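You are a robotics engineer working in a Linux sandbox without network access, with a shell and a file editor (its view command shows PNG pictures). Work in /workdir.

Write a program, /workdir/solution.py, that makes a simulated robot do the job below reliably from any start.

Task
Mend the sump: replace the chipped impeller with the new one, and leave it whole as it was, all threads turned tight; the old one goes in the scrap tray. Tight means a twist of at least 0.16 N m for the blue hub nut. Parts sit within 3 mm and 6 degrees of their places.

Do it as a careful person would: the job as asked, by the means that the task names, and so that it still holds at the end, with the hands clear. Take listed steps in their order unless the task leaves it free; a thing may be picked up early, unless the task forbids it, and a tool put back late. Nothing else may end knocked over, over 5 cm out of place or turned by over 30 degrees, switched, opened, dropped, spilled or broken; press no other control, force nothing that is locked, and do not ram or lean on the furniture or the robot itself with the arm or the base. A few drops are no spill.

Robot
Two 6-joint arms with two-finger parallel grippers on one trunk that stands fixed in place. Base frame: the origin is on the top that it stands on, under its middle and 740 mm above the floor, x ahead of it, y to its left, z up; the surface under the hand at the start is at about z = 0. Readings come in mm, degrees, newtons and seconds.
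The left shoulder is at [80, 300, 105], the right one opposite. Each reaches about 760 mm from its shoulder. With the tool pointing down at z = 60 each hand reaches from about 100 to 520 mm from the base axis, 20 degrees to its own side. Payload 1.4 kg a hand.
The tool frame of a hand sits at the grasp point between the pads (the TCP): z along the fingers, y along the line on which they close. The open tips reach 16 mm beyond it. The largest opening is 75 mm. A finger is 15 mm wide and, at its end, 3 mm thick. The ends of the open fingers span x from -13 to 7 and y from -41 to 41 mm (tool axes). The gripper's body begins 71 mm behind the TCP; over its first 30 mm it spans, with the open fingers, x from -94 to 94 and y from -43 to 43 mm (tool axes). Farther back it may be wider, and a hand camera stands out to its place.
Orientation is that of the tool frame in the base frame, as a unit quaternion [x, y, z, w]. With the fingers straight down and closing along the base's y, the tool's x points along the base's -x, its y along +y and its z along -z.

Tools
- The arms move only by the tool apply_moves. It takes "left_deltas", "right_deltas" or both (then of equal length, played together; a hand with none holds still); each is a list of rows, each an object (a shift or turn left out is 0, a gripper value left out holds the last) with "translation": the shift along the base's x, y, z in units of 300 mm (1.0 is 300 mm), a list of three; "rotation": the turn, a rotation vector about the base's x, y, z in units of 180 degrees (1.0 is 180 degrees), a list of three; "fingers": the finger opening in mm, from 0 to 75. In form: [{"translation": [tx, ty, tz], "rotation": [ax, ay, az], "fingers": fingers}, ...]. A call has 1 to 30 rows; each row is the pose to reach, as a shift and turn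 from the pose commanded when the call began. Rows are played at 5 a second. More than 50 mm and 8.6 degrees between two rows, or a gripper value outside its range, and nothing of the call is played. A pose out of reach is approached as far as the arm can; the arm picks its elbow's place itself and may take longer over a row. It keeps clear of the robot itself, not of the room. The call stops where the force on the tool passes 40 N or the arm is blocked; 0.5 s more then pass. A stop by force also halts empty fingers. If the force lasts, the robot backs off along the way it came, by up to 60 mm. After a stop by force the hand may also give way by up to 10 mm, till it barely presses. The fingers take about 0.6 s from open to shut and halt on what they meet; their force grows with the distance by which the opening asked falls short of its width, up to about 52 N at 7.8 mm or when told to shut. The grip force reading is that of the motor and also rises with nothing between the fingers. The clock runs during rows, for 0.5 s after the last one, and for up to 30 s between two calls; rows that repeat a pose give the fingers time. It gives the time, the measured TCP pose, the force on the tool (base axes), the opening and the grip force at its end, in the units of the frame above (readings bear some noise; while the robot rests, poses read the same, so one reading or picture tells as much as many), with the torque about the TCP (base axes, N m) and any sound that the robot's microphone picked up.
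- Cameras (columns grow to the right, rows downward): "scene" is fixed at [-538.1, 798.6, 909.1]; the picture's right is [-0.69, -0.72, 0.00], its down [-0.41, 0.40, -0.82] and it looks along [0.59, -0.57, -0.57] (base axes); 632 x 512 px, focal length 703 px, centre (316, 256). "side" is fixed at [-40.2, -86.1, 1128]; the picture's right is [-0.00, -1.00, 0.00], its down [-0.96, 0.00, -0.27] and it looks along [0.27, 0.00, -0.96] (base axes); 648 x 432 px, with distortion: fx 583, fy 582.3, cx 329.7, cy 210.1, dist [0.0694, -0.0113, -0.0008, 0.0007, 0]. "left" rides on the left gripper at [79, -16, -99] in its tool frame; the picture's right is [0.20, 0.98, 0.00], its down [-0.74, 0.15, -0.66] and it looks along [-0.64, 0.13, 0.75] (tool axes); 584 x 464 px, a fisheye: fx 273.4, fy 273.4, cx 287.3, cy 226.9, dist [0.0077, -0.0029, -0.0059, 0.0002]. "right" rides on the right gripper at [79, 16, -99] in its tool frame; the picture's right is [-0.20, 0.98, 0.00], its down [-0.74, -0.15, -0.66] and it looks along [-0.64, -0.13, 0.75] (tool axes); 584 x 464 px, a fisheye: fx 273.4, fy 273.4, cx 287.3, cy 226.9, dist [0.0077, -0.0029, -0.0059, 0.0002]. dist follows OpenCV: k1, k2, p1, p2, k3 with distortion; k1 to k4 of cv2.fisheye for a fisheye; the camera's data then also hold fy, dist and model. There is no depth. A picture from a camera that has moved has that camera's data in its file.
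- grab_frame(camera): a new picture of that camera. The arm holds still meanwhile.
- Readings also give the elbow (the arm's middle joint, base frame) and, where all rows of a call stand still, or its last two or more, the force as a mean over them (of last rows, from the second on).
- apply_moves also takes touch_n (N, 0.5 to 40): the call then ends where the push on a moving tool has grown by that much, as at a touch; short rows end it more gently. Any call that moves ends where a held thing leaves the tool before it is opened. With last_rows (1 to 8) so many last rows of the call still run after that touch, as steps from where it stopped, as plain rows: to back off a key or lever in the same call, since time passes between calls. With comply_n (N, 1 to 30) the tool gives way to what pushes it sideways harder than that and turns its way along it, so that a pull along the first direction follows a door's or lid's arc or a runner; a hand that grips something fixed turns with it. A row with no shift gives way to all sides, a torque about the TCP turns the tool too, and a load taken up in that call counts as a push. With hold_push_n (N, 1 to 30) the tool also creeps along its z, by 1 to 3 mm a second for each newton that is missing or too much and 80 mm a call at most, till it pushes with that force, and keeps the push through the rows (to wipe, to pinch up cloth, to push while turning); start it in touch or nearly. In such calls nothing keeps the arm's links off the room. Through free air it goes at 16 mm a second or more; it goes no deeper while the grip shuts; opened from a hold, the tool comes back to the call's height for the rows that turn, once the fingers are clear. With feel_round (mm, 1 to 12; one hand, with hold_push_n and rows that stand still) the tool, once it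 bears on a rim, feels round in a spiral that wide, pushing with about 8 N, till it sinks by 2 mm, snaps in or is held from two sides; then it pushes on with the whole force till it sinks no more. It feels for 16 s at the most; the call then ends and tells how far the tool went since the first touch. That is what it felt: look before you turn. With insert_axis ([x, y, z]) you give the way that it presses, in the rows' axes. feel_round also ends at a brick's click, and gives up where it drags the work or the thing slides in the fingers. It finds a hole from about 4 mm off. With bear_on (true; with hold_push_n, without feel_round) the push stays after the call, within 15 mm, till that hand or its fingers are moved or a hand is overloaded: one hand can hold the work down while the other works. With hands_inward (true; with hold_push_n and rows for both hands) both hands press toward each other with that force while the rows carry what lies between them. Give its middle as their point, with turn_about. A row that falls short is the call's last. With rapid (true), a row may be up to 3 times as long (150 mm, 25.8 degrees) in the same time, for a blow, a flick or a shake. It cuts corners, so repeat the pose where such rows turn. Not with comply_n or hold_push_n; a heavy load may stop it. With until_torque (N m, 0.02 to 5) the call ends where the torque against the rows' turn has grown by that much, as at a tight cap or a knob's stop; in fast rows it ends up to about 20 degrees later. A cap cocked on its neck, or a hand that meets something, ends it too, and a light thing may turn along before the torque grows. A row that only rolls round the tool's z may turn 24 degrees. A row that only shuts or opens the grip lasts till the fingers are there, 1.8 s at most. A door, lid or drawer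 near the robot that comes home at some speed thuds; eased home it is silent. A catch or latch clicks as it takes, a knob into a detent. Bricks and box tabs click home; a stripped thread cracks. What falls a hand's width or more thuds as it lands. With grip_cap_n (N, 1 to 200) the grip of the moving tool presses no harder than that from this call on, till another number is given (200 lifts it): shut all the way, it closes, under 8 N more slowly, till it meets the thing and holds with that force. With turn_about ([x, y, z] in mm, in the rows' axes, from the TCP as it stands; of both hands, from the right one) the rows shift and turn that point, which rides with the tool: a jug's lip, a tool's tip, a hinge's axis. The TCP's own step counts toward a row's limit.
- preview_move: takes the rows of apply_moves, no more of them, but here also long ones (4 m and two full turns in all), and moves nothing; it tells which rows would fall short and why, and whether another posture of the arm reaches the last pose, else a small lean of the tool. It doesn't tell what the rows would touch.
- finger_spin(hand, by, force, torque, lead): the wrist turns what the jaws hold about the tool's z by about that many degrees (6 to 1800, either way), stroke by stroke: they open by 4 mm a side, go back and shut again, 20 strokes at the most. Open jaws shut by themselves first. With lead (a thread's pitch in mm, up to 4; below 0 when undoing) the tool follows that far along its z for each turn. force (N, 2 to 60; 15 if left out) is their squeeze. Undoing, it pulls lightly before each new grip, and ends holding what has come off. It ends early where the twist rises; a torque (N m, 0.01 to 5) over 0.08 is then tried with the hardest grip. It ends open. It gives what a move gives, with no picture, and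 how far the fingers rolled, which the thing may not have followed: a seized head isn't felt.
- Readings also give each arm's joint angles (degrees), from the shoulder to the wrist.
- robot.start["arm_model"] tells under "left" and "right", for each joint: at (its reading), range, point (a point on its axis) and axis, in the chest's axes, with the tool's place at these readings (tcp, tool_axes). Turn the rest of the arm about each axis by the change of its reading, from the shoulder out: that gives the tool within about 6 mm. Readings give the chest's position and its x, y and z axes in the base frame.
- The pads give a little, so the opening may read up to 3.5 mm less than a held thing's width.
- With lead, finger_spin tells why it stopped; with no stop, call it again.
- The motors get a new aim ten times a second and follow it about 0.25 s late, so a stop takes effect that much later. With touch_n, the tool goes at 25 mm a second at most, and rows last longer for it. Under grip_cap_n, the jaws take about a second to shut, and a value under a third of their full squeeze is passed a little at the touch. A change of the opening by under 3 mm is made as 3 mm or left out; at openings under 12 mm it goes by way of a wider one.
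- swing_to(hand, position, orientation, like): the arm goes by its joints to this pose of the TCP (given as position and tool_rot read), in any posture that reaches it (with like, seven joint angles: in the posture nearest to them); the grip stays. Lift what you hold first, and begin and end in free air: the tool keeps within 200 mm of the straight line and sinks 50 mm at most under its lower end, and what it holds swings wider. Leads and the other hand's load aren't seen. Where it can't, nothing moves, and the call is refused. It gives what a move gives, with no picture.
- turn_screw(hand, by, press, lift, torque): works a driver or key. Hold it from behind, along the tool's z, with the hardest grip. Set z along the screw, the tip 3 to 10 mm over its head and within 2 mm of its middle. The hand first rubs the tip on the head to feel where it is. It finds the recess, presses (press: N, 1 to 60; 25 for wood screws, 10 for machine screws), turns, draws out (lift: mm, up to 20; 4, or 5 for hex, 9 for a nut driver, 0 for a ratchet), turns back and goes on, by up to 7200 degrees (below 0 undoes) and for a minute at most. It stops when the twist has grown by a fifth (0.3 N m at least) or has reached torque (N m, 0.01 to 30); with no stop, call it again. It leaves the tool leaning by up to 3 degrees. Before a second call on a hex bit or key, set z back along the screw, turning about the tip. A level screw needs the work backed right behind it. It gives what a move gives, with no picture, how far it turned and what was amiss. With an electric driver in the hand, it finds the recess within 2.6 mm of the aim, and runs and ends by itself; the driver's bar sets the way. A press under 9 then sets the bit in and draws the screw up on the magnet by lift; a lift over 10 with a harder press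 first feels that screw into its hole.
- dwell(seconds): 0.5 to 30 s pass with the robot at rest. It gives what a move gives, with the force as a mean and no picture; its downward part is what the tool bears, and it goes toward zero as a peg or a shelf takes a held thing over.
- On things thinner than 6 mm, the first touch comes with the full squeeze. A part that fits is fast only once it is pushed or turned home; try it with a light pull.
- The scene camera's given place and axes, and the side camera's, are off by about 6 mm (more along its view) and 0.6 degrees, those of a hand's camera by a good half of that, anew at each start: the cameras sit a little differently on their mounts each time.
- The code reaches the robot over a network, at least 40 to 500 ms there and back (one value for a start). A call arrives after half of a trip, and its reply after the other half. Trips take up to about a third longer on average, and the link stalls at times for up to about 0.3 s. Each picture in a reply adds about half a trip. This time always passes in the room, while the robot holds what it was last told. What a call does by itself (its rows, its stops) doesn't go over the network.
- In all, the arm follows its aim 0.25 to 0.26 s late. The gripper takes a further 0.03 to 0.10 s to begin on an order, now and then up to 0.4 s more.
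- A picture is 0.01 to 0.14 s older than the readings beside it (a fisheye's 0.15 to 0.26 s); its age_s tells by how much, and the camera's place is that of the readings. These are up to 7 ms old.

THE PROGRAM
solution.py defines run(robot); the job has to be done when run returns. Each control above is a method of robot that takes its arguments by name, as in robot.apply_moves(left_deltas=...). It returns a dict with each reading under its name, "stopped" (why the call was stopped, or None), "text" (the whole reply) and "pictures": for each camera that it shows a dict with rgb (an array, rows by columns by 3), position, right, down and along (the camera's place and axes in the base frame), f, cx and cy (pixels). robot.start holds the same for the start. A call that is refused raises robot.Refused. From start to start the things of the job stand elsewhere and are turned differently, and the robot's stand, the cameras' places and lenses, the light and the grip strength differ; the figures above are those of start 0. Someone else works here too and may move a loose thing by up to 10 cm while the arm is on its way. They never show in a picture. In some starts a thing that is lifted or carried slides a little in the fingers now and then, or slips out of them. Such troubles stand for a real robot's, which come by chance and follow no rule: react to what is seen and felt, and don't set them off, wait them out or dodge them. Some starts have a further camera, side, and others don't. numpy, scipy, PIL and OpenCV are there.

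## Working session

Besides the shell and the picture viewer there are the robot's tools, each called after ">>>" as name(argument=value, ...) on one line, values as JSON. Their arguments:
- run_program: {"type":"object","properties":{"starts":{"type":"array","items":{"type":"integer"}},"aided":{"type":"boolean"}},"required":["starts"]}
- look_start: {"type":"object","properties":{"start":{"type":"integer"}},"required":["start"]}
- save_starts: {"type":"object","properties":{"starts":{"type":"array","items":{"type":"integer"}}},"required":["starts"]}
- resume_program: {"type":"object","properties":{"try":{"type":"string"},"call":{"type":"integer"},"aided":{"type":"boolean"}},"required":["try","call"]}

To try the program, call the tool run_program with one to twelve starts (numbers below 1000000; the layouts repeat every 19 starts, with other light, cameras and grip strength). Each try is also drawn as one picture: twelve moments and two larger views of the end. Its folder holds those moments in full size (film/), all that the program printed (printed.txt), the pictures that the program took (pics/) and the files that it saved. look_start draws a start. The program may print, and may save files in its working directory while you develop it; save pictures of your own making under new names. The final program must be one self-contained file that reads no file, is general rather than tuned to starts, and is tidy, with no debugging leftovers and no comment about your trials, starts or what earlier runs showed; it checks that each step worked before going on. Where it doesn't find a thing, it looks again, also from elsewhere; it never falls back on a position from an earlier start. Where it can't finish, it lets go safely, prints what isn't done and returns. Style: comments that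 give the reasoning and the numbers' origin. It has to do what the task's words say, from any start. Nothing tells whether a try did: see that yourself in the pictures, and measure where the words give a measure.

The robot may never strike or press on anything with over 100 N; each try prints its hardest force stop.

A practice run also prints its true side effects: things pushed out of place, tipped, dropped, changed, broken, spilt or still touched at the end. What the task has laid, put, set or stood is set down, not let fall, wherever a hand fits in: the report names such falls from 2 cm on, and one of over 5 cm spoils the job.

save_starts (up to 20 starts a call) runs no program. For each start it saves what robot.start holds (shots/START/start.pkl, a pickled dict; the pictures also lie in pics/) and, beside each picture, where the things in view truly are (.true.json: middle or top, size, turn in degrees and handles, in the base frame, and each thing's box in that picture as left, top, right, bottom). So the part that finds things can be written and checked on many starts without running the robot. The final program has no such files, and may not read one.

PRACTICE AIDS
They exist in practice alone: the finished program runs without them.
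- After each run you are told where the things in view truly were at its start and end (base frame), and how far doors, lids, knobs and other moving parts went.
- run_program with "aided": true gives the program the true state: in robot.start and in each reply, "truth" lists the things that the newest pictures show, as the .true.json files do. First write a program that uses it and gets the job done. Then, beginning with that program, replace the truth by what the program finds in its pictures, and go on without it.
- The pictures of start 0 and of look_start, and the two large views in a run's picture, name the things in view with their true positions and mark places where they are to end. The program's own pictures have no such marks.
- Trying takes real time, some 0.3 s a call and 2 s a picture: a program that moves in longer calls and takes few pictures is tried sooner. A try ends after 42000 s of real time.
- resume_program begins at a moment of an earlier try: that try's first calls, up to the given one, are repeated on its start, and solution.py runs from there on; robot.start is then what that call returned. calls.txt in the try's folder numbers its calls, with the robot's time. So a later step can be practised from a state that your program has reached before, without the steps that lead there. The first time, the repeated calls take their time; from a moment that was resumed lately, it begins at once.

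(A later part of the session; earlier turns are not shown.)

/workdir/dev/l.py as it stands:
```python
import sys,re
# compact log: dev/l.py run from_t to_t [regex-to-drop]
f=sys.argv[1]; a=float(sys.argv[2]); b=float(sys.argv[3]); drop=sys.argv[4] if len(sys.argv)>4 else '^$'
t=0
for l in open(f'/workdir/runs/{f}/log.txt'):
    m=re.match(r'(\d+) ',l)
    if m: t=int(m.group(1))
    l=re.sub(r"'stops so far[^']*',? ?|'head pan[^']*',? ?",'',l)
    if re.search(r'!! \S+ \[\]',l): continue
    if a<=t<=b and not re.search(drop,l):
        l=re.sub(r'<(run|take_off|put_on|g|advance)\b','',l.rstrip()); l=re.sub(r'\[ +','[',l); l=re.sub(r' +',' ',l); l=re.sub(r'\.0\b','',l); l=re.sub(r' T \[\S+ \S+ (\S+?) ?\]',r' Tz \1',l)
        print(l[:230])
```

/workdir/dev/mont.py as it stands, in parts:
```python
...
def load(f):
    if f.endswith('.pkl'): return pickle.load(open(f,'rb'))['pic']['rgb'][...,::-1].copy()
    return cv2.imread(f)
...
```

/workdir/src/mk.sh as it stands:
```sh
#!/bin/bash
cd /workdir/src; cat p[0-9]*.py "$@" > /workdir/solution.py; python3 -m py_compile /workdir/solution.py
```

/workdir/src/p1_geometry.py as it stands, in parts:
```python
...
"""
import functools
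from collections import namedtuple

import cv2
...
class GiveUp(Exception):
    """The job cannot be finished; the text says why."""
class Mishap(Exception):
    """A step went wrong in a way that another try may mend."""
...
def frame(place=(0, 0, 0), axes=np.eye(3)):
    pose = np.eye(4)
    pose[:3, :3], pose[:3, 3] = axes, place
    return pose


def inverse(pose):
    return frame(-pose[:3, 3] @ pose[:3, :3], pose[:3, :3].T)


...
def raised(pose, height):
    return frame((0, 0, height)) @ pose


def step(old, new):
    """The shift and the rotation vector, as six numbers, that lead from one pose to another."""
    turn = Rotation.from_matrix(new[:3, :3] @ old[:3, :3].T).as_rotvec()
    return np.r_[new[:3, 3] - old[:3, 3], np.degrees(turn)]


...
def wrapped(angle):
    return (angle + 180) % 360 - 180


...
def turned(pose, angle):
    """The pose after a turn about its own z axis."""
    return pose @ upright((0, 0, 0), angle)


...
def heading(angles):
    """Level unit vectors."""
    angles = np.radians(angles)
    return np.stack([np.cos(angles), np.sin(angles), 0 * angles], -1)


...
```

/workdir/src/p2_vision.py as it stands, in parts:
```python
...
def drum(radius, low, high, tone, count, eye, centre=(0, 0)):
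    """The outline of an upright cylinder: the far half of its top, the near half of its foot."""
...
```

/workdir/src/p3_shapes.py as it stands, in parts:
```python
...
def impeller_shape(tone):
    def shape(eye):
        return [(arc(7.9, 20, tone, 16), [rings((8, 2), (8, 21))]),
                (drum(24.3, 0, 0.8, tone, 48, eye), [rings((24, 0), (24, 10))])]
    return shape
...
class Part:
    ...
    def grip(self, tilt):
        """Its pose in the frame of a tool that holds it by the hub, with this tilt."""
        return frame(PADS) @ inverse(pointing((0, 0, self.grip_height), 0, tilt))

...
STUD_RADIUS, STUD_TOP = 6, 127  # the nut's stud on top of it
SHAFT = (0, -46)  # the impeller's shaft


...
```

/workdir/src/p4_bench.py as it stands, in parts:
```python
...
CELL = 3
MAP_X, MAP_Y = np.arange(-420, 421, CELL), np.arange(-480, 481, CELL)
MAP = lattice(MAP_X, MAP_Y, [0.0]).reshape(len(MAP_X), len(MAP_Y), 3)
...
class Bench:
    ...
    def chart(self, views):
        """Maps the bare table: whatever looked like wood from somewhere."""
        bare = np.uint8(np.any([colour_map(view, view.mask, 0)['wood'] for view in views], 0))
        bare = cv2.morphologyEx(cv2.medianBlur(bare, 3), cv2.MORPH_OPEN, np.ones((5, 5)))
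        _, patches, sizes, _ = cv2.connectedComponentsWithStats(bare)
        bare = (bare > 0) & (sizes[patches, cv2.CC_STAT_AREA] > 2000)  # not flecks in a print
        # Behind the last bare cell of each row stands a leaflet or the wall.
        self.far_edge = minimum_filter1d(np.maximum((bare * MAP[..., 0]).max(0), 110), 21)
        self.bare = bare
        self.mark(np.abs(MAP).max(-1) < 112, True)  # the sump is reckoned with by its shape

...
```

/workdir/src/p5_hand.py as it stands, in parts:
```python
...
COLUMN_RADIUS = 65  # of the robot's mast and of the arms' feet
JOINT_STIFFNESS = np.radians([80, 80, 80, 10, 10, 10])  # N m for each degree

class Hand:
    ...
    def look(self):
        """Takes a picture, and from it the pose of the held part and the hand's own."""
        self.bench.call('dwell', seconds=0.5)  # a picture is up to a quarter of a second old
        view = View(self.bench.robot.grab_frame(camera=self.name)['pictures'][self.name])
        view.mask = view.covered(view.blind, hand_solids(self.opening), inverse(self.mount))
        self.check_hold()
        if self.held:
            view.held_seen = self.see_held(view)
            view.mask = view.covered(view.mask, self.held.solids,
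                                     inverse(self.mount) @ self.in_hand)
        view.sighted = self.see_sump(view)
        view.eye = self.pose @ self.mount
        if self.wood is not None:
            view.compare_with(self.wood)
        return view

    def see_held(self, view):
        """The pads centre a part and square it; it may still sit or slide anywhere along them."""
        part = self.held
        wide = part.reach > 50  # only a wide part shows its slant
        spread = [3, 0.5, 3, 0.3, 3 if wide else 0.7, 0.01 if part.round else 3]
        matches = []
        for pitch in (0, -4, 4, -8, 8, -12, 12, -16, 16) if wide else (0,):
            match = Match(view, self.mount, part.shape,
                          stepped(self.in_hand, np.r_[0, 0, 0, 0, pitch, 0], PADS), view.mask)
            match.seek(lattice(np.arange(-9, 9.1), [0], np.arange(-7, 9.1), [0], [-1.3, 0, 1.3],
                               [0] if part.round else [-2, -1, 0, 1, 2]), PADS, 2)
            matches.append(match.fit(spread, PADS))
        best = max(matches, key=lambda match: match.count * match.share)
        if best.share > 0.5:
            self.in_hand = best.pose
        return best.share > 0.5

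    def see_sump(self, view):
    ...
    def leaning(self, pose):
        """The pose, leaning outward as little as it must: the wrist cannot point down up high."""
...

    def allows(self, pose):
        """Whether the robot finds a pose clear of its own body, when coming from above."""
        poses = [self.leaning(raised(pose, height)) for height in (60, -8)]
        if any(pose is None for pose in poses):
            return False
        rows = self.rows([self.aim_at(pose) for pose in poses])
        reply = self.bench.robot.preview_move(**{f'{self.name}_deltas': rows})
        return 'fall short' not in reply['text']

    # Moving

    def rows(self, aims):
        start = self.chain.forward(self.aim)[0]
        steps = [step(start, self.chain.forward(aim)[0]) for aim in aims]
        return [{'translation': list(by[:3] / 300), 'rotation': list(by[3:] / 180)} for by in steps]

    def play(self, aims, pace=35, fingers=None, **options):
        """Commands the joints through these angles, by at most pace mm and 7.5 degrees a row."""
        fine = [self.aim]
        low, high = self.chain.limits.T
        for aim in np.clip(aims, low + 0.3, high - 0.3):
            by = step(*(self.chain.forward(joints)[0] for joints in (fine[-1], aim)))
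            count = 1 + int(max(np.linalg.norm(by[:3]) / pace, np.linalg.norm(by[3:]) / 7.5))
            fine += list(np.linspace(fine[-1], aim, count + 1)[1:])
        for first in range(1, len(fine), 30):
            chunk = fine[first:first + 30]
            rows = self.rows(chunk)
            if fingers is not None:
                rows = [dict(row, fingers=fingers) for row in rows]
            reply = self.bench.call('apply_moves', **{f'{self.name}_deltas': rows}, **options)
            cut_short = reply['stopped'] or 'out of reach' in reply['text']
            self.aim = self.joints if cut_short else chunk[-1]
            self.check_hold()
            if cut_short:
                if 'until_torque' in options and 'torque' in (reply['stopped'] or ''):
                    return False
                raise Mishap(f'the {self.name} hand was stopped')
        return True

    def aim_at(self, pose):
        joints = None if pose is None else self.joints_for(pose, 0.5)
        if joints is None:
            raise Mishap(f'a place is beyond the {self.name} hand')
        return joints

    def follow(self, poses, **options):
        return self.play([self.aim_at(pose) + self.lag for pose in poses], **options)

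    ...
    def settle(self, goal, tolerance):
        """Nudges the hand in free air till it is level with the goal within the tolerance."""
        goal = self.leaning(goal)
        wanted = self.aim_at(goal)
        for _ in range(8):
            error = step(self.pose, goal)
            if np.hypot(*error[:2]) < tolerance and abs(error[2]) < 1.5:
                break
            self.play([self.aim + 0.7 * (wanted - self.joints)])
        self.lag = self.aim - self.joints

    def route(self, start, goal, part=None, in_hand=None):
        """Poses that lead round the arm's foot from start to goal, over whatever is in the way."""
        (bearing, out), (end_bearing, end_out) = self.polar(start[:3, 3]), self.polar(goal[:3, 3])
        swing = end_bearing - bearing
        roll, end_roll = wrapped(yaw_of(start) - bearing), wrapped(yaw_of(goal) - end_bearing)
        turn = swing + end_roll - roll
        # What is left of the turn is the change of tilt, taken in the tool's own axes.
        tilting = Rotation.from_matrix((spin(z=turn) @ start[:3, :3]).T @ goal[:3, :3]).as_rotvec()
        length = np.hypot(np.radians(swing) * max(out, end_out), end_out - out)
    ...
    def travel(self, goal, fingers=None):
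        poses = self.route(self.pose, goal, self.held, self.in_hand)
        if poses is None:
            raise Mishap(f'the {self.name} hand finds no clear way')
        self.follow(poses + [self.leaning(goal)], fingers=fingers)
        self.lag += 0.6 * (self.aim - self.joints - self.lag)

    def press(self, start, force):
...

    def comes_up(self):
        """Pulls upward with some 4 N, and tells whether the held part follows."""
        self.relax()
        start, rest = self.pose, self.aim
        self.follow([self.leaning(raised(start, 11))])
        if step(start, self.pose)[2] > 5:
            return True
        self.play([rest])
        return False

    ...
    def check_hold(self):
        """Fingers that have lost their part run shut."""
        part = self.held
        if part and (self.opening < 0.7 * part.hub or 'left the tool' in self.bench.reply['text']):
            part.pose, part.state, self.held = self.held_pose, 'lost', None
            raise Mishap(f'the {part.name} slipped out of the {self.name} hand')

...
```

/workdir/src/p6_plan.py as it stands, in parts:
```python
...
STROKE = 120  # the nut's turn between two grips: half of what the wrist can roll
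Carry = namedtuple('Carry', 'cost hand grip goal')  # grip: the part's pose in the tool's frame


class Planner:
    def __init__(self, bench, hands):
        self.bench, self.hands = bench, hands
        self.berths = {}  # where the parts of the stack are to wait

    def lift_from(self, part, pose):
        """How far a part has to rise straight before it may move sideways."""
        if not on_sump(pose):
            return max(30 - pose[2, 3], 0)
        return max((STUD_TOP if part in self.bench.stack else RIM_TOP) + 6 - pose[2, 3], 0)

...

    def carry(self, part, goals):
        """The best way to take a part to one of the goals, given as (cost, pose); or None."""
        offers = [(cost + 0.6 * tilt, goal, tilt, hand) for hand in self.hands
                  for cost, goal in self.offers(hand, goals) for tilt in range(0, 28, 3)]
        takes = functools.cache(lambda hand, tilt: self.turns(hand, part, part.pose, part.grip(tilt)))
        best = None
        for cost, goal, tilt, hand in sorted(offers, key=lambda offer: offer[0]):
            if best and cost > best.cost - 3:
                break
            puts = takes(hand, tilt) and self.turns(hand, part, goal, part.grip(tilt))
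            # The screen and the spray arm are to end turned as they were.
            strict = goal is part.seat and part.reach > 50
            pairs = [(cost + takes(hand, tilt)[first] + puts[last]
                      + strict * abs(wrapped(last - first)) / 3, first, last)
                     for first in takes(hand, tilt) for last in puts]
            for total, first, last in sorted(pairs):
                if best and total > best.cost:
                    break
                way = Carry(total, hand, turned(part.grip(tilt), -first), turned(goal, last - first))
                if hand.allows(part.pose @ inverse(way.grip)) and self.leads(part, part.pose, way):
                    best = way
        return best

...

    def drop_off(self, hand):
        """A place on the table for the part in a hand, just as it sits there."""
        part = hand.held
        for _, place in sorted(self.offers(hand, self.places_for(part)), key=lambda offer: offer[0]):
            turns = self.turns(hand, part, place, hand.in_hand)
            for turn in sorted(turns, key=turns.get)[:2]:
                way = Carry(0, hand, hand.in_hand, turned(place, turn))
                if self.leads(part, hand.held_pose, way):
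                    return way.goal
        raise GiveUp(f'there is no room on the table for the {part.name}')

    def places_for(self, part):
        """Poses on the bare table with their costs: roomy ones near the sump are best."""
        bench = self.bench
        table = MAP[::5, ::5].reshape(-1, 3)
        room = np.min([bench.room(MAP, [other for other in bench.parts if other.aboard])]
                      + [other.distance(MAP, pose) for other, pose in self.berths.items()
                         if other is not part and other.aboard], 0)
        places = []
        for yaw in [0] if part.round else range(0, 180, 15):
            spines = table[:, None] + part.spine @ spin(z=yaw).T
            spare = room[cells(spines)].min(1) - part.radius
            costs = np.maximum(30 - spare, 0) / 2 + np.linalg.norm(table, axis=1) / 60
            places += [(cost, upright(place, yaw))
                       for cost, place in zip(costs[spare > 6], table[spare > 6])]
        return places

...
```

```bash
cd /workdir; cat > dev/troubles.py <<'E'
import re,sys,glob,pickle,numpy as np
exec(open('/workdir/src/off.py').read())
for d in sys.argv[1:]:
    prev=None; last={}
    for f in sorted(glob.glob(d+'/look_*.pkl')):
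        e=pickle.load(open(f,'rb'))
        if e['held']:
            s=step(e['before']['in_hand'],e['in_hand'])
            if prev==e['held'] and (np.linalg.norm(s[:3])>2.5 or np.linalg.norm(s[3:])>3): print(d,f[-7:-4],e['held'],'in-hand change',s.round(1))
        prev=e['held']
        for t in e['truth'] or []:
            if 'centre' not in t or t['centre'] is None: continue
            n=[k for k in e['parts'] if t['name'].endswith(k)]
            if not n: continue
            st=e['parts'][n[0]][0]; c=np.array(t['centre'])
            if n[0] in last and last[n[0]][0]==st!='held' and np.linalg.norm(c-last[n[0]][1])>6 and last[n[0]][2]: print(d,f[-7:-4],n[0],'moved',last[n[0]][1],c)
            last[n[0]]=(st,c,True)
        for k,(st,_) in e['parts'].items():
            if st=='held' and k in last: del last[k]
E
python3 dev/troubles.py runs/025_start{0,1,3,4,10,11,12,14,16,17,18} runs/024_*
```

```text
runs/025_start1 019 spray arm in-hand change [ 1.5  0.1  1.6 -0.4  0.8  3. ]
runs/025_start11 035 new impeller in-hand change [ 2.   0.4 -3.2 -0.1  0.4  0. ]
runs/025_start14 014 hub nut in-hand change [-1.5  0.   2.2 -0.  -0.7  0. ]
runs/025_start17 035 spray arm moved [324. 175.  10.] [363. 196.  10.]
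runs/024_start0 018 spray arm in-hand change [-6.7 -0.4 -0.9  4.1  2.1 -0.4]
runs/024_start0 038 spray arm in-hand change [ 7.2  0.8  2.2 -1.  -1.5  0.1]
runs/024_start10 018 spray arm in-hand change [-4.8  0.6 -1.2 -3.5  1.6  0.2]
runs/024_start3 018 spray arm in-hand change [-3.9 -1.  -1.3  3.2  0.1 -0.1]
```

```bash
cd /workdir; cat > /tmp/a.py <<'E'
import pickle,numpy as np
np.set_printoptions(suppress=True,precision=2,linewidth=200)
for s in (0,4,10,16,18,1):
    M,_=pickle.load(open(f'/workdir/runs/025_start{s}/moves.pkl','rb'))
    for h in 'left','right':
        L=np.array([m['aim']-m['q'] for m in M if m['hand']==h and (m['by'][0]=='travel' or m['by'][0]=='settle' and m['by'][1]=='reach_for') and not m['stopped']])
        if len(L): print(s,h[0],len(L),'mean',L.mean(0),'sd',L.std(0),'max',np.abs(L).max(0))
E
python3 /tmp/a.py; python3 dev/l.py 025_start4 520 600 | grep -A45 "STEP.*put_on new" | tail -32 | cut -c1-170
```

```text
0 l 54 mean [ 0.12 -0.14  0.18 -0.25  0.24  0.15] sd [0.25 0.36 0.44 0.44 0.23 0.35] max [0.69 0.95 1.33 1.79 0.76 1.09]
0 r 11 mean [0.01 0.17 0.   0.06 0.03 0.07] sd [0.27 0.36 0.2  0.13 0.18 0.3 ] max [0.53 0.69 0.41 0.33 0.36 0.79]
4 l 5 mean [ 0.14 -0.09  0.12 -0.03 -0.03  0.12] sd [0.22 0.33 0.25 0.1  0.17 0.32] max [0.47 0.68 0.52 0.18 0.33 0.65]
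4 r 55 mean [-0.09 -0.    0.15 -0.11 -0.07 -0.02] sd [0.22 0.33 0.39 0.28 0.17 0.31] max [0.59 0.77 0.88 0.79 0.42 1.18]
10 l 29 mean [-0.1  -0.14  0.02  0.39 -0.13 -0.02] sd [0.28 0.42 0.72 0.64 0.15 0.31] max [0.63 1.21 2.98 3.24 0.48 0.62]
10 r 55 mean [-1.14 -0.95  0.31 -0.75 -0.93 -0.79] sd [0.93 1.28 2.35 1.5  0.83 0.87] max [2.93 5.5  7.74 5.06 2.45 2.8 ]
16 l 47 mean [ 0.06 -0.03  0.05 -0.03 -0.02  0.06] sd [0.2  0.31 0.25 0.19 0.16 0.28] max [0.46 0.82 0.67 0.45 0.33 1.14]
16 r 10 mean [ 0.05 -0.07  0.02 -0.01  0.09  0.11] sd [0.21 0.31 0.34 0.24 0.16 0.29] max [0.49 0.54 0.55 0.52 0.32 0.83]
18 l 55 mean [ 0.11  0.03  0.11 -0.01 -0.04 -0.  ] sd [0.23 0.38 0.38 0.27 0.19 0.3 ] max [0.71 0.99 1.23 0.49 0.48 0.91]
18 r 12 mean [-0.15  0.03  0.15 -0.05 -0.07 -0.09] sd [0.36 0.3  0.38 0.38 0.26 0.32] max [0.62 0.55 1.02 0.67 0.52 0.63]
1 l 12 mean [ 0.06  0.21 -0.24  0.16  0.01  0.06] sd [0.31 0.28 0.36 0.19 0.21 0.32] max [0.47 0.55 0.67 0.55 0.47 0.58]
1 r 26 mean [ 0.06  0.24 -0.09  0.06 -0.08  0.04] sd [0.25 0.36 0.45 0.25 0.21 0.21] max [0.57 0.83 0.81 0.82 0.44 0.46]
STEP 558 c228 put_on new impeller
561 r travel<make_way<reach_for [-50.3 -267.1 182.2] yaw -15 tilt 1.8 F [0.8 0.6 0.2] Tz -0.08 w 75
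 refused right [-226. 72. 22.] yaw 75
 refused right [-226. 72. 22.] yaw 90
 refused right [-226. 72. 22.] yaw 60
 refused right [-226. 72. 22.] yaw 105
 PLAN new impeller right cost 3 from [-226. 72. -4.] to [0. -46. 47.] yaws 45 15 tilt 0 cpu 0.2
570 r travel<reach_for<fetch [-224.2 70.8 90.4] yaw 45 tilt 0.5 F [0.6 0.3 1.9] Tz 0.02 w 75
 LOOK 31 r True shape:0.95/140 d[-1.5 2. 0.9 0.5 0.4 -0. ] S [324.4 -88.7 0.7]
 FIND new impeller True [-225.2 68.7 0.5] yaw -0 shape:0.94/62 d[-0.2 -0.3 0.5 0.6 0. 0. ]
573 r slide<reach_for<fetch [-225.6 67.7 50.9] yaw 45 tilt 0.2 F [1. 4.7 1.3] Tz 0.05 w 29
574 r settle<reach_for<fetch [-224.7 69.2 48.8] yaw 45 tilt 0.3 F [-0.9 -2.1 0.1] Tz 0.03 w 29
576 r settle<reach_for<fetch [-224.1 69. 46.5] yaw 45 tilt 0.2 F [-0.8 -1. 0.4] Tz 0. w 29
577 r slide<reach_for<fetch [-224.5 69.8 28. ] yaw 45 tilt 0.1 F [0.5 1.1 2.6] Tz -0.02 w 29
578 r settle<reach_for<fetch [-225.1 68.9 26.6] yaw 45 tilt 0.2 F [2. 3. 1.7] Tz 0. w 29
580 r set_fingers<take<pick_up [-225.4 69. 26.6] yaw 45 tilt 0.3 F [0. 0.5 0.9] Tz -0.01 w 14.7
581 r slide<lift<pick_up [-226.7 66.2 51.8] yaw 45 tilt 0.7 F [0. -0.7 -2.1] Tz 0.01 w 14.7 part [-226.8 65.8 25.7] sl 0.7 ([108, -24, 36], -23, 1)
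582 r settle<lift<pick_up [-224.9 69.5 55.3] yaw 45 tilt 0.3 F [0.6 3. -0.2] Tz 0.02 w 14.7 part [-224.9 69.4 29.2] sl 0.1 ([108, -20, 40], -23, 0)
 LOOK 32 r True shape:0.91/39 d[0.3 0.1 -1.3 -0.5 -1.4 -0. ] shape:0.96/133 d[-1.8 -0.6 0.5 0.1 0.4 -0.2] S [324.6 -89. 3.2] inhand [1.3 -0. 23.8]
589 r travel<fit [1.4 -44.3 114.3] yaw 15 tilt 0.7 F [1.1 2.6 1.4] Tz -0.05 w 14.7 part [-0. -44.6 90.5] sl 0.9 ([333, -134, 104], -53, 1)
 LOOK 33 r True shape:0.93/40 d[-0.9 -0.2 0.8 0.1 -0.4 0. ] shape:0.96/186 d[-0.3 0.1 0.1 0.1 0.1 0.1] S [325. -88.6 2.6] inhand [1.3 -0.2 23.7]
592 r settle<fit [0.4 -44.9 109. ] yaw 15 tilt 1.6 F [0.1 -0.9 0.5] Tz 0.04 w 14.7 part [-1.5 -45.6 85.3] sl 0.3 ([332, -135, 96], -53, 1)
593 r settle<fit [1.6 -45. 106.6] yaw 15 tilt 2.2 F [0.7 0. 1.3] Tz 0.02 w 14.7 part [-0.6 -45.7 83. ] sl 0.3 ([333, -136, 93], -53, 2)
595 r slide<fit [2.7 -45.4 83.9] yaw 15 tilt 2 F [1.9 1.4 1. ] Tz -0.04 w 14.7 part [0.6 -46.1 60.3] sl 0.1 ([334, -136, 71], -53, 2)
596 r settle<fit [1.9 -45.8 80.5] yaw 15 tilt 2.1 F [0.3 0.1 0.8] Tz -0.01 w 14.7 part [-0.1 -46.5 56.9] sl 0.1 ([333, -136, 67], -53, 2)
 LOOK 34 r True shape:0.95/41 d[-0.4 -0. -0.4 0.2 0.5 0. ] shape:0.91/139 d[-0.7 0.2 0.1 0. -0. 0. ] S [324.7 -88.6 3.7] inhand [0.9 -0.2 24.3]
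599 r settle<fit [2.3 -45.3 78.7] yaw 15 tilt 2 F [2.1 0.5 1.3] Tz 0. w 14.7 part [0.7 -46. 54.4] sl 0.6 ([333, -136, 65], -53, 2)
600 r settle<fit [1.8 -44.7 78. ] yaw 15 tilt 1.7 F [1.8 0.7 0.7] Tz 0. w 14.7 part [0.2 -45.2 53.8] sl 0.3 ([333, -136, 65], -53, 2)
```

```bash
cd /workdir; cat > dev/end.py <<'E'
import sys,glob,pickle
for d in sys.argv[1:]:
    out={}
    for f in sorted(glob.glob(d+'/look_*.pkl')):
        for t in pickle.load(open(f,'rb'))['truth'] or []:
            if t.get('centre') is not None and any(k in t['name'] for k in ('impeller','screen','spray','hub nut','scrap tray')): out[t['name'].split()[-2][:4]]=(*map(int,t['centre']),int(t['yaw']),int(t['tilt']))
    print(d[5:],*[f'{k}{v}'.replace(' ','') for k,v in out.items()])
E
python3 dev/end.py runs/025_start{0,3,4,10,11,16,18}; grep -h "INSPECT" runs/025_start{0,3,4,10,11,16,18}/log.txt | cut -c1-90 | sort -k2,3 | awk '{print}' | sed 's/  */ /g' | cut -c1-75
```

```text
025_start0 new(283,14,58,-136,0) filt(283,60,83,-90,0) spra(283,60,104,-90,0) hub(283,60,125,23,0) scra(314,-146,13,-71,0) chip(316,-147,15,-71,0)
025_start3 new(333,14,58,-129,0) filt(333,59,83,-90,0) spra(334,60,104,-90,0) hub(333,60,125,-97,0) scra(271,-165,13,-68,0) chip(274,-167,15,-69,0)
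025_start4 new(333,-136,58,-53,0) filt(334,-90,83,-90,0) spra(333,-90,104,-90,0) hub(333,-90,125,-118,0) scra(331,-361,13,-121,0) chip(337,-366,15,-121,0)
025_start10 new(233,-136,58,87,0) filt(233,-90,83,-90,0) spra(233,-90,104,-90,0) hub(233,-90,125,25,0) scra(238,-327,13,-123,0) chip(236,-330,15,-109,0)
025_start11 new(233,-36,58,20,0) filt(233,10,83,-91,0) spra(234,10,104,-90,0) hub(233,10,125,11,0) scra(281,-179,13,-84,0) chip(283,-182,15,-84,0)
025_start16 new(333,64,58,75,0) filt(333,110,83,-90,0) spra(333,110,104,-90,0) hub(333,110,125,-108,0) scra(361,-158,13,-62,0) chip(365,-159,15,-77,0)
025_start18 new(283,64,58,-136,0) filt(284,110,83,-90,0) spra(283,110,104,-90,0) hub(283,110,125,-101,0) scra(300,-169,13,-97,0) chip(301,-171,15,128,0)
 INSPECT chipped impeller [ 1. -0.1 -2.3 0.1 -0.3 -0. ] shape:0.98/65 d[ 1.
 INSPECT chipped impeller [ 1.3 0.1 -3.1 -0. -0.3 -0. ] shape:1.00/66 d[ 1.
 INSPECT chipped impeller [ 1.4 0.3 -2.8 -0.1 -0.3 -0. ] shape:1.00/66 d[ 1
 INSPECT chipped impeller [ 1.5 -0.1 -3.3 -0. -0.3 -0. ] shape:0.95/63 d[ 1
 INSPECT chipped impeller [ 1.8 0.2 -2.8 0.2 -0.3 -0. ] shape:1.00/66 d[ 1.
 INSPECT chipped impeller [ 2.1 0.2 -2.9 0. -0.3 0. ] shape:0.92/57 d[ 2.1 
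 INSPECT chipped impeller [-1.3 0.8 -2.2 -0. -0.3 -0. ] shape:0.98/65 d[-1.
 INSPECT filter screen [ 0.3 0. -0.1 0.1 0. 0.5] screen_shape:1.00/88 d[ 0.
 INSPECT filter screen [ 0.3 0. -0.1 0.4 0.3 0. ] screen_shape:1.00/86 d[0.
 INSPECT filter screen [ 0.3 0.4 0. -0.5 -0.3 -0. ] screen_shape:1.00/85 d[
 INSPECT filter screen [ 0.4 -0.2 -0.3 -0.3 -0.2 -0.3] screen_shape:1.00/82
 INSPECT filter screen [ 0.6 0.4 -0.2 0.2 0.2 0.1] screen_shape:1.00/87 d[ 
 INSPECT filter screen [ 0.7 -0. 0.1 -0.4 -0.2 -0.2] screen_shape:1.00/85 d
 INSPECT filter screen [ 0.7 -0.2 -0. 0.2 0.5 -0. ] screen_shape:1.00/86 d[
 INSPECT filter screen [ 0.9 0.7 0.3 -0.5 -0.2 -0.1] screen_shape:1.00/82 d
 INSPECT filter screen [ 0.9 -0.2 0. 0. 0.2 0.2] screen_shape:1.00/90 d[ 0.
 INSPECT filter screen [-0. -0.2 0.3 -0.5 -0. -0. ] screen_shape:1.00/87 d[
 INSPECT filter screen [-0.1 0.1 0. 0.1 0.2 -0. ] screen_shape:1.00/88 d[-0
 INSPECT filter screen [-0.1 -0. -0.2 0.2 0.1 -0. ] screen_shape:1.00/86 d[
 INSPECT filter screen [-0.2 0.1 -0.3 -0.4 -0.1 -0. ] screen_shape:1.00/86 
 INSPECT filter screen [0.1 0. 0.1 0.1 0.3 0. ] screen_shape:1.00/80 d[0.1 
 INSPECT hub nut [ -0.1 0.1 -0.7 -0. -0. -33.7] nut_shape:0.98/59 d[-1.3 0.
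 INSPECT hub nut [ -0.3 0.1 -0.9 -0.1 0. -37.3] nut_shape:0.88/53 d[-0.5 1.
 INSPECT hub nut [ -0.3 0.2 -0.3 0.1 0.1 -39.5] nut_shape:0.88/53 d[ 1.6 1.
 INSPECT hub nut [ -0.3 -0.1 -0.7 -0.1 -0. -27.4] nut_shape:0.90/54 d[-1.1 
 INSPECT hub nut [ -0.4 0.7 0.1 0.1 0.1 -34.1] nut_shape:1.00/60 d[ 0.2 -0.
 INSPECT hub nut [ -0.4 -0.6 -0.6 -0. 0. -34.9] nut_shape:0.90/54 d[ 0.4 1.
 INSPECT hub nut [ -0.5 -0.6 -0.5 0. 0. -18.1] nut_shape:0.93/56 d[-0.3 0.4
 INSPECT hub nut [-0.2 0. -0.3 -0. 0.1 -0. ] nut_shape:1.00/60 d[-0.2 0. 0.
 INSPECT hub nut [-0.2 0.3 -0.6 -0. -0. -0. ] nut_shape:0.88/53 d[-0.2 0.3 
 INSPECT hub nut [-0.2 -0.5 0.2 -0. -0.2 0. ] nut_shape:0.95/57 d[-0.2 -0.5
 INSPECT hub nut [-0.3 -0.5 -0.1 -0. -0. -0. ] nut_shape:0.92/55 d[-0.3 -0.
 INSPECT hub nut [-0.4 0. -0.3 -0.1 -0. -0. ] nut_shape:0.92/55 d[-0.4 0. 0
 INSPECT hub nut [-0.5 -0. -0.2 -0.1 -0. -0. ] nut_shape:0.92/55 d[-0.5 -0.
 INSPECT hub nut [-0.5 -0. -0.3 0. 0.1 -0. ] nut_shape:0.90/54 d[-0.5 -0. 0
 INSPECT new impeller [ 0.6 0.4 0. 0.2 -0.3 -59.5] shape:0.97/64 d[ 1.3 -1.
 INSPECT new impeller [ 0.8 -0.2 -1.3 -0.1 -0.1 -30.1] shape:0.97/64 d[ 1.2
 INSPECT new impeller [ 0.9 0.3 -1.5 -0.2 -0.3 -30.4] shape:0.95/63 d[ 1.4 
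 INSPECT new impeller [ 0.9 -0.5 -2.6 -0.1 -0.3 -30.3] shape:0.97/64 d[ 0.5
 INSPECT new impeller [ 1.2 -0.4 -1. 0.2 -0.2 -59.6] shape:0.98/65 d[ 1.5 -
 INSPECT new impeller [ 0.5 0.3 -1.5 -0.2 -0. 90.2] shape:0.92/61 d[ 1.3 0.
 INSPECT new impeller [ 1.1 0.4 -1.8 -0.2 -0.1 74.7] shape:0.92/61 d[ 0.6 0
 INSPECT spray arm [ 0. 0.1 0.4 -0.3 -0.1 -0.4] spray_arm_shape:0.74/65 d[-
 INSPECT spray arm [ 0.3 0.2 -0.2 -0.3 -0. 0.2] spray_arm_shape:0.77/69 d[-
 INSPECT spray arm [ 0.8 0. -1.4 -0.5 0.4 -0.1] spray_arm_shape:0.76/60 d[ 
 INSPECT spray arm [-0.2 0.1 -0.7 0.8 0.2 0.2] spray_arm_shape:0.73/66 d[-0
 INSPECT spray arm [-0.2 -0.4 0.5 1.1 -0. 0.3] spray_arm_shape:0.81/71 d[ 0
 INSPECT spray arm [-0.3 0. -0.2 0.4 1.2 -3.2] spray_arm_shape:0.78/69 d[-0
 INSPECT spray arm [-0.3 -0.8 0.1 -0.2 1.4 3. ] spray_arm_shape:0.81/71 d[-
 INSPECT spray arm [-0.5 -0.1 0. -0.3 -0. -0.4] spray_arm_shape:0.83/74 d[-
 INSPECT spray arm [-0.5 -0.2 0. 0. 0.1 -0.2] spray_arm_shape:0.80/72 d[-0.
 INSPECT spray arm [-0.5 -0.2 0.3 1.1 0.6 0.1] spray_arm_shape:0.85/77 d[-0
 INSPECT spray arm [-0.5 -0.2 -1.2 0.6 0.5 -0.1] spray_arm_shape:0.76/68 d[
 INSPECT spray arm [-0.6 0.1 -0.2 0.6 1.4 0.1] spray_arm_shape:0.81/64 d[-0
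 INSPECT spray arm [-0.7 0.3 0.6 1.1 1. 0.3] spray_arm_shape:0.78/69 d[-0.7
 INSPECT spray arm [-1.1 0.1 -0.4 0.4 1.3 -0.2] spray_arm_shape:0.74/58 d[-
```

```bash
cd /workdir/src; mkdir -p ../dev/bak; tar czf ../dev/bak/src_025.tgz *.py mk.sh; python3 - <<'E'
import re
def sub(f, a, b, n=1):
    s = open(f).read(); assert s.count(a) >= 1, (f, a); assert n == 0 or s.count(a) == n, (f, a, s.count(a)); open(f, 'w').write(s.replace(a, b))
def between(f, a, b, new):
    s = open(f).read(); i = s.index(a); j = s.index(b, i); open(f, 'w').write(s[:i] + new + s[j:])

# shapes
sub('p3_shapes.py', 'drum(24.3, 0, 0.8', 'drum(24.1, 0, 0.8')
sub('p3_shapes.py', "SHAFT = (0, -46)  # the impeller's shaft\n", "SHAFT, SHAFT_TOP = (0, -46), 59  # the impeller's shaft\n")

# bench
sub('p4_bench.py', 'np.arange(-420, 421, CELL), np.arange(-480, 481, CELL)', 'np.arange(-420, 391, CELL), np.arange(-600, 601, CELL)')
sub('p4_bench.py', """        self.bare = bare
""", """        self.bare = bare & (np.abs(MAP[..., 1]) < 550)  # what lies on it must be wholly on the map
""")

# hand
f = 'p5_hand.py'
sub(f, """JOINT_STIFFNESS =""", """MOST_LAG = 1.4  # degrees that a command may lead a joint: thrice its friction, or about 7 N
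JOINT_STIFFNESS =""")
sub(f, """            view.held_seen = self.see_held(view)
""", """            self.see_held(view)
""")
sub(f, """            self.in_hand = best.pose
        return best.share > 0.5
""", """            self.in_hand = best.pose
""")
between(f, "    def allows(self, pose):", "    # Moving", '''    def allows(self, route, *poses):
        """Whether the robot finds a route, and then these poses, clear of its own body."""
        if route is None:
            return False
        poses = route[::-3][::-1] + [self.leaning(pose) for pose in poses]
        if any(pose is None for pose in poses):
            return False
        rows = self.rows([self.aim_at(pose) for pose in poses[-30:]])
        reply = self.bench.robot.preview_move(**{f'{self.name}_deltas': rows})
        return 'fall short' not in reply['text']

''')
between(f, "            cut_short = reply['stopped']", "    def aim_at(", '''            stopped, short = reply['stopped'], 'out of reach' in reply['text']
            # After a stop or at the end of its reach the robot aims at where it is.
            self.aim = self.joints if stopped or short else chunk[-1]
            self.check_hold()
            if stopped and 'torque' in stopped and 'until_torque' in options:
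                return False
            if stopped or short and np.abs(chunk[-1] - self.aim).max() > 2 * MOST_LAG:
                raise Mishap(f'the {self.name} hand was stopped')
        return True

''')
between(f, "        for _ in range(8):\n            error = step(self.pose, goal)", "    def route(", '''        for _ in range(8):
            error = step(self.pose, goal)
            if np.hypot(*error[:2]) < tolerance and abs(error[2]) < 1.5:
                self.lag = np.clip(self.aim - self.joints, -MOST_LAG / 2, MOST_LAG / 2)
                return
            lead = self.aim - wanted + 0.7 * (wanted - self.joints)
            self.play([wanted + np.clip(lead, -MOST_LAG, MOST_LAG)])

''')
sub(f, """        self.follow(poses + [self.leaning(goal)], fingers=fingers)
        self.lag += 0.6 * (self.aim - self.joints - self.lag)
""", """        self.lag = np.zeros(6)  # it is mostly friction, and so holds only nearby
        self.follow(poses + [self.leaning(goal)], fingers=fingers)
""")
sub(f, "    def comes_up(self):", '''    def feel_in(self, goal):
        """Rubs the held part on what it stands on, in a spiral, till it drops over it.

        The command lies 7 mm deeper, for a push of about 3 N. Friction keeps the part up to 3 mm
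        inside the commanded circle.
        """
        start = self.pose
        middle = frame((*goal[:2, 3], start[2, 3] - 7), goal[:3, :3])
        spiral = np.linspace(1, 6, 140)[:, None] * heading(45 * np.arange(140))
        for asides in np.split(spiral, 10):
            self.follow([self.leaning(frame(aside) @ middle) for aside in asides])
            if step(start, self.pose)[2] < -3:
                return True
        return False

    def comes_up(self):''')

# planner
f = 'p6_plan.py'
between(f, "    def carry(self, part, goals):", "    def drop_off(", '''    def hover(self, part, grip):
        """The tool's pose from which a part is seen and then taken."""
        tool = part.pose @ inverse(grip)
        return raised(tool, 165 - tool[2, 3] if part.aboard else 65)

    def ways(self, part, goals, takes):
        """Ways to take a part to the goals, as far as reach and room go; the cheapest first."""
        offers = [(cost + 0.6 * abs(tilt), goal, tilt, hand) for hand in self.hands
                  for cost, goal in self.offers(hand, goals) for tilt in TILTS]
        found, effort = [], 0
        for cost, goal, tilt, hand in sorted(offers, key=lambda offer: offer[0]):
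            found.sort(key=lambda way: -way[0])
            while found and found[-1][0] < cost + 3:
                yield found.pop()
            if takes(hand, tilt) and (effort := effort + (12 if part.round else 1)) < 12000:
                puts = self.turns(hand, part, goal, part.grip(tilt))
                # The screen and the spray arm are to end turned as they were.
                strict = goal is part.seat and part.reach > 50
                found += [(cost + takes(hand, tilt)[first] + puts[last]
                           + strict * abs(wrapped(last - first)) / 3, hand, tilt, first, goal, last)
                          for first in takes(hand, tilt) for last in puts]
        yield from sorted(found, key=lambda way: way[0])

    def carry(self, part, goals, margin=MARGIN):
        """The best way to take a part to one of the goals, given as (cost, pose); or None."""
        takes = functools.cache(lambda hand, tilt: self.turns(hand, part, part.pose, part.grip(tilt)))
        approaches, refusals = {}, 0
        for cost, hand, tilt, first, goal, last in self.ways(part, goals, takes):
            way = Carry(cost, hand, turned(part.grip(tilt), -first), turned(goal, last - first))
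            if (hand, tilt, first) not in approaches:
                route = hand.route(hand.pose, self.hover(part, way.grip))
                if not hand.allows(route, *about(part.pose @ inverse(way.grip), margin)):
                    del takes(hand, tilt)[first]
                approaches[hand, tilt, first] = route
            if first in takes(hand, tilt):
                if self.leads(part, part.pose, way, approaches[hand, tilt, first], margin):
                    return way
                if (refusals := refusals + 1) == 100:
                    break
        return None

    def leads(self, part, start, way, approach=(), margin=MARGIN):
        """Whether the hand, after its approach, gets from a part's pose start to the way's goal."""
        tops = [raised(pose, self.lift_from(part, pose)) @ inverse(way.grip)
                for pose in (start, way.goal)]
        route = way.hand.route(*tops, part, way.grip)
        return way.hand.allows(route and [*approach, *route],
                               *about(way.goal @ inverse(way.grip), margin))

''')
sub(f, """Carry = namedtuple(""", """TILTS = range(-9, 28, 3)  # beyond these the fingertips would scrape what lies under a hub
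MARGIN = 5  # by so much a hand strays from its course
Carry = namedtuple(""")
sub(f, """

class Planner:""", '''

def about(pose, margin):
    """The poses that a hand may take as it goes down to a pose."""
    asides = margin * heading(np.arange(0, 360, 90))
    return [frame(aside) @ raised(pose, -margin) for aside in [np.zeros(3), *asides]]


class Planner:''')
between(f, "        for _, place in sorted(self.offers(hand, self.places_for(part))", "    def places_for(", '''        offers = sorted(self.offers(hand, self.places_for(part)), key=lambda offer: offer[0])
        ways = (Carry(0, hand, hand.in_hand, turned(place, turn)) for _, place in offers
                for turns in [self.turns(hand, part, place, hand.in_hand)]
                for turn in sorted(turns, key=turns.get)[:2])
        for way in itertools.islice(ways, 100):
            if self.leads(part, hand.held_pose, way):
                return way.goal
        raise GiveUp(f'there is no room on the table for the {part.name}')

''')
sub('p1_geometry.py', "import functools\n", "import functools\nimport itertools\n")
E
sed -n 1,60p p6_plan.py
```

```text
# ---------------------------------------------------------------------------------------------
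# Planning: which hand takes a part how, and where the parts wait
# ---------------------------------------------------------------------------------------------

STROKE = 120  # the nut's turn between two grips: half of what the wrist can roll
TILTS = range(-9, 28, 3)  # beyond these the fingertips would scrape what lies under a hub
MARGIN = 5  # by so much a hand strays from its course
Carry = namedtuple('Carry', 'cost hand grip goal')  # grip: the part's pose in the tool's frame


def about(pose, margin):
    """The poses that a hand may take as it goes down to a pose."""
    asides = margin * heading(np.arange(0, 360, 90))
    return [frame(aside) @ raised(pose, -margin) for aside in [np.zeros(3), *asides]]


class Planner:
    def __init__(self, bench, hands):
        self.bench, self.hands = bench, hands
        self.berths = {}  # where the parts of the stack are to wait

    def lift_from(self, part, pose):
        """How far a part has to rise straight before it may move sideways."""
        if not on_sump(pose):
            return max(30 - pose[2, 3], 0)
        return max((STUD_TOP if part in self.bench.stack else RIM_TOP) + 6 - pose[2, 3], 0)

    def turns(self, hand, part, pose, grip):
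        """The turns about a part's axis at which the hand can hold it so, each with its cost."""
        bench = self.bench
        # Whatever sits over a part is off while that part is handled.
        gone = bench.parts[:min(bench.parts.index(part), 3)]
        gone = [other for other in gone if other.state == 'seated'] + [part]
        gone += [bench.tray] if part is bench.old else []
        screwed = part is bench.nut and on_sump(pose) and pose[2, 3] > POST_TOP - 3
        points, lift = hand_points(part.hub + GAP), self.lift_from(part, pose)
        found = {}
        for turn in range(0, 360, 15 if part.round else 180):
            tool = turned(pose, turn) @ inverse(grip)
            roll = wrapped(yaw_of(tool) - hand.polar(tool[:3, 3])[0] - screwed * STROKE / 2)
            room = bench.room(placed(tool, points), gone).min() if abs(roll) < 110 else 0
            stroke = [turned(pose, turn - back) @ inverse(grip)
                      for back in (np.linspace(0, STROKE, 5) if screwed else [0])]
            if room > 2 and all(hand.joints_for(raised(tool, height)) is not None
                                for height in (lift, 0) for tool in stroke):
                found[turn] = abs(roll) / 30 + max(10 - room, 0)
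        return found

    def offers(self, hand, goals):
        """The goals within a hand's range, dearer the farther they are from its best reach."""
        return [(cost + abs(out - 300) / 40, goal) for cost, goal in goals
                if 120 < (out := hand.polar(goal[:3, 3])[1]) < 540]

    def hover(self, part, grip):
        """The tool's pose from which a part is seen and then taken."""
        tool = part.pose @ inverse(grip)
        return raised(tool, 165 - tool[2, 3] if part.aboard else 65)

    def ways(self, part, goals, takes):
        """Ways to take a part to the goals, as far as reach and room go; the cheapest first."""
```

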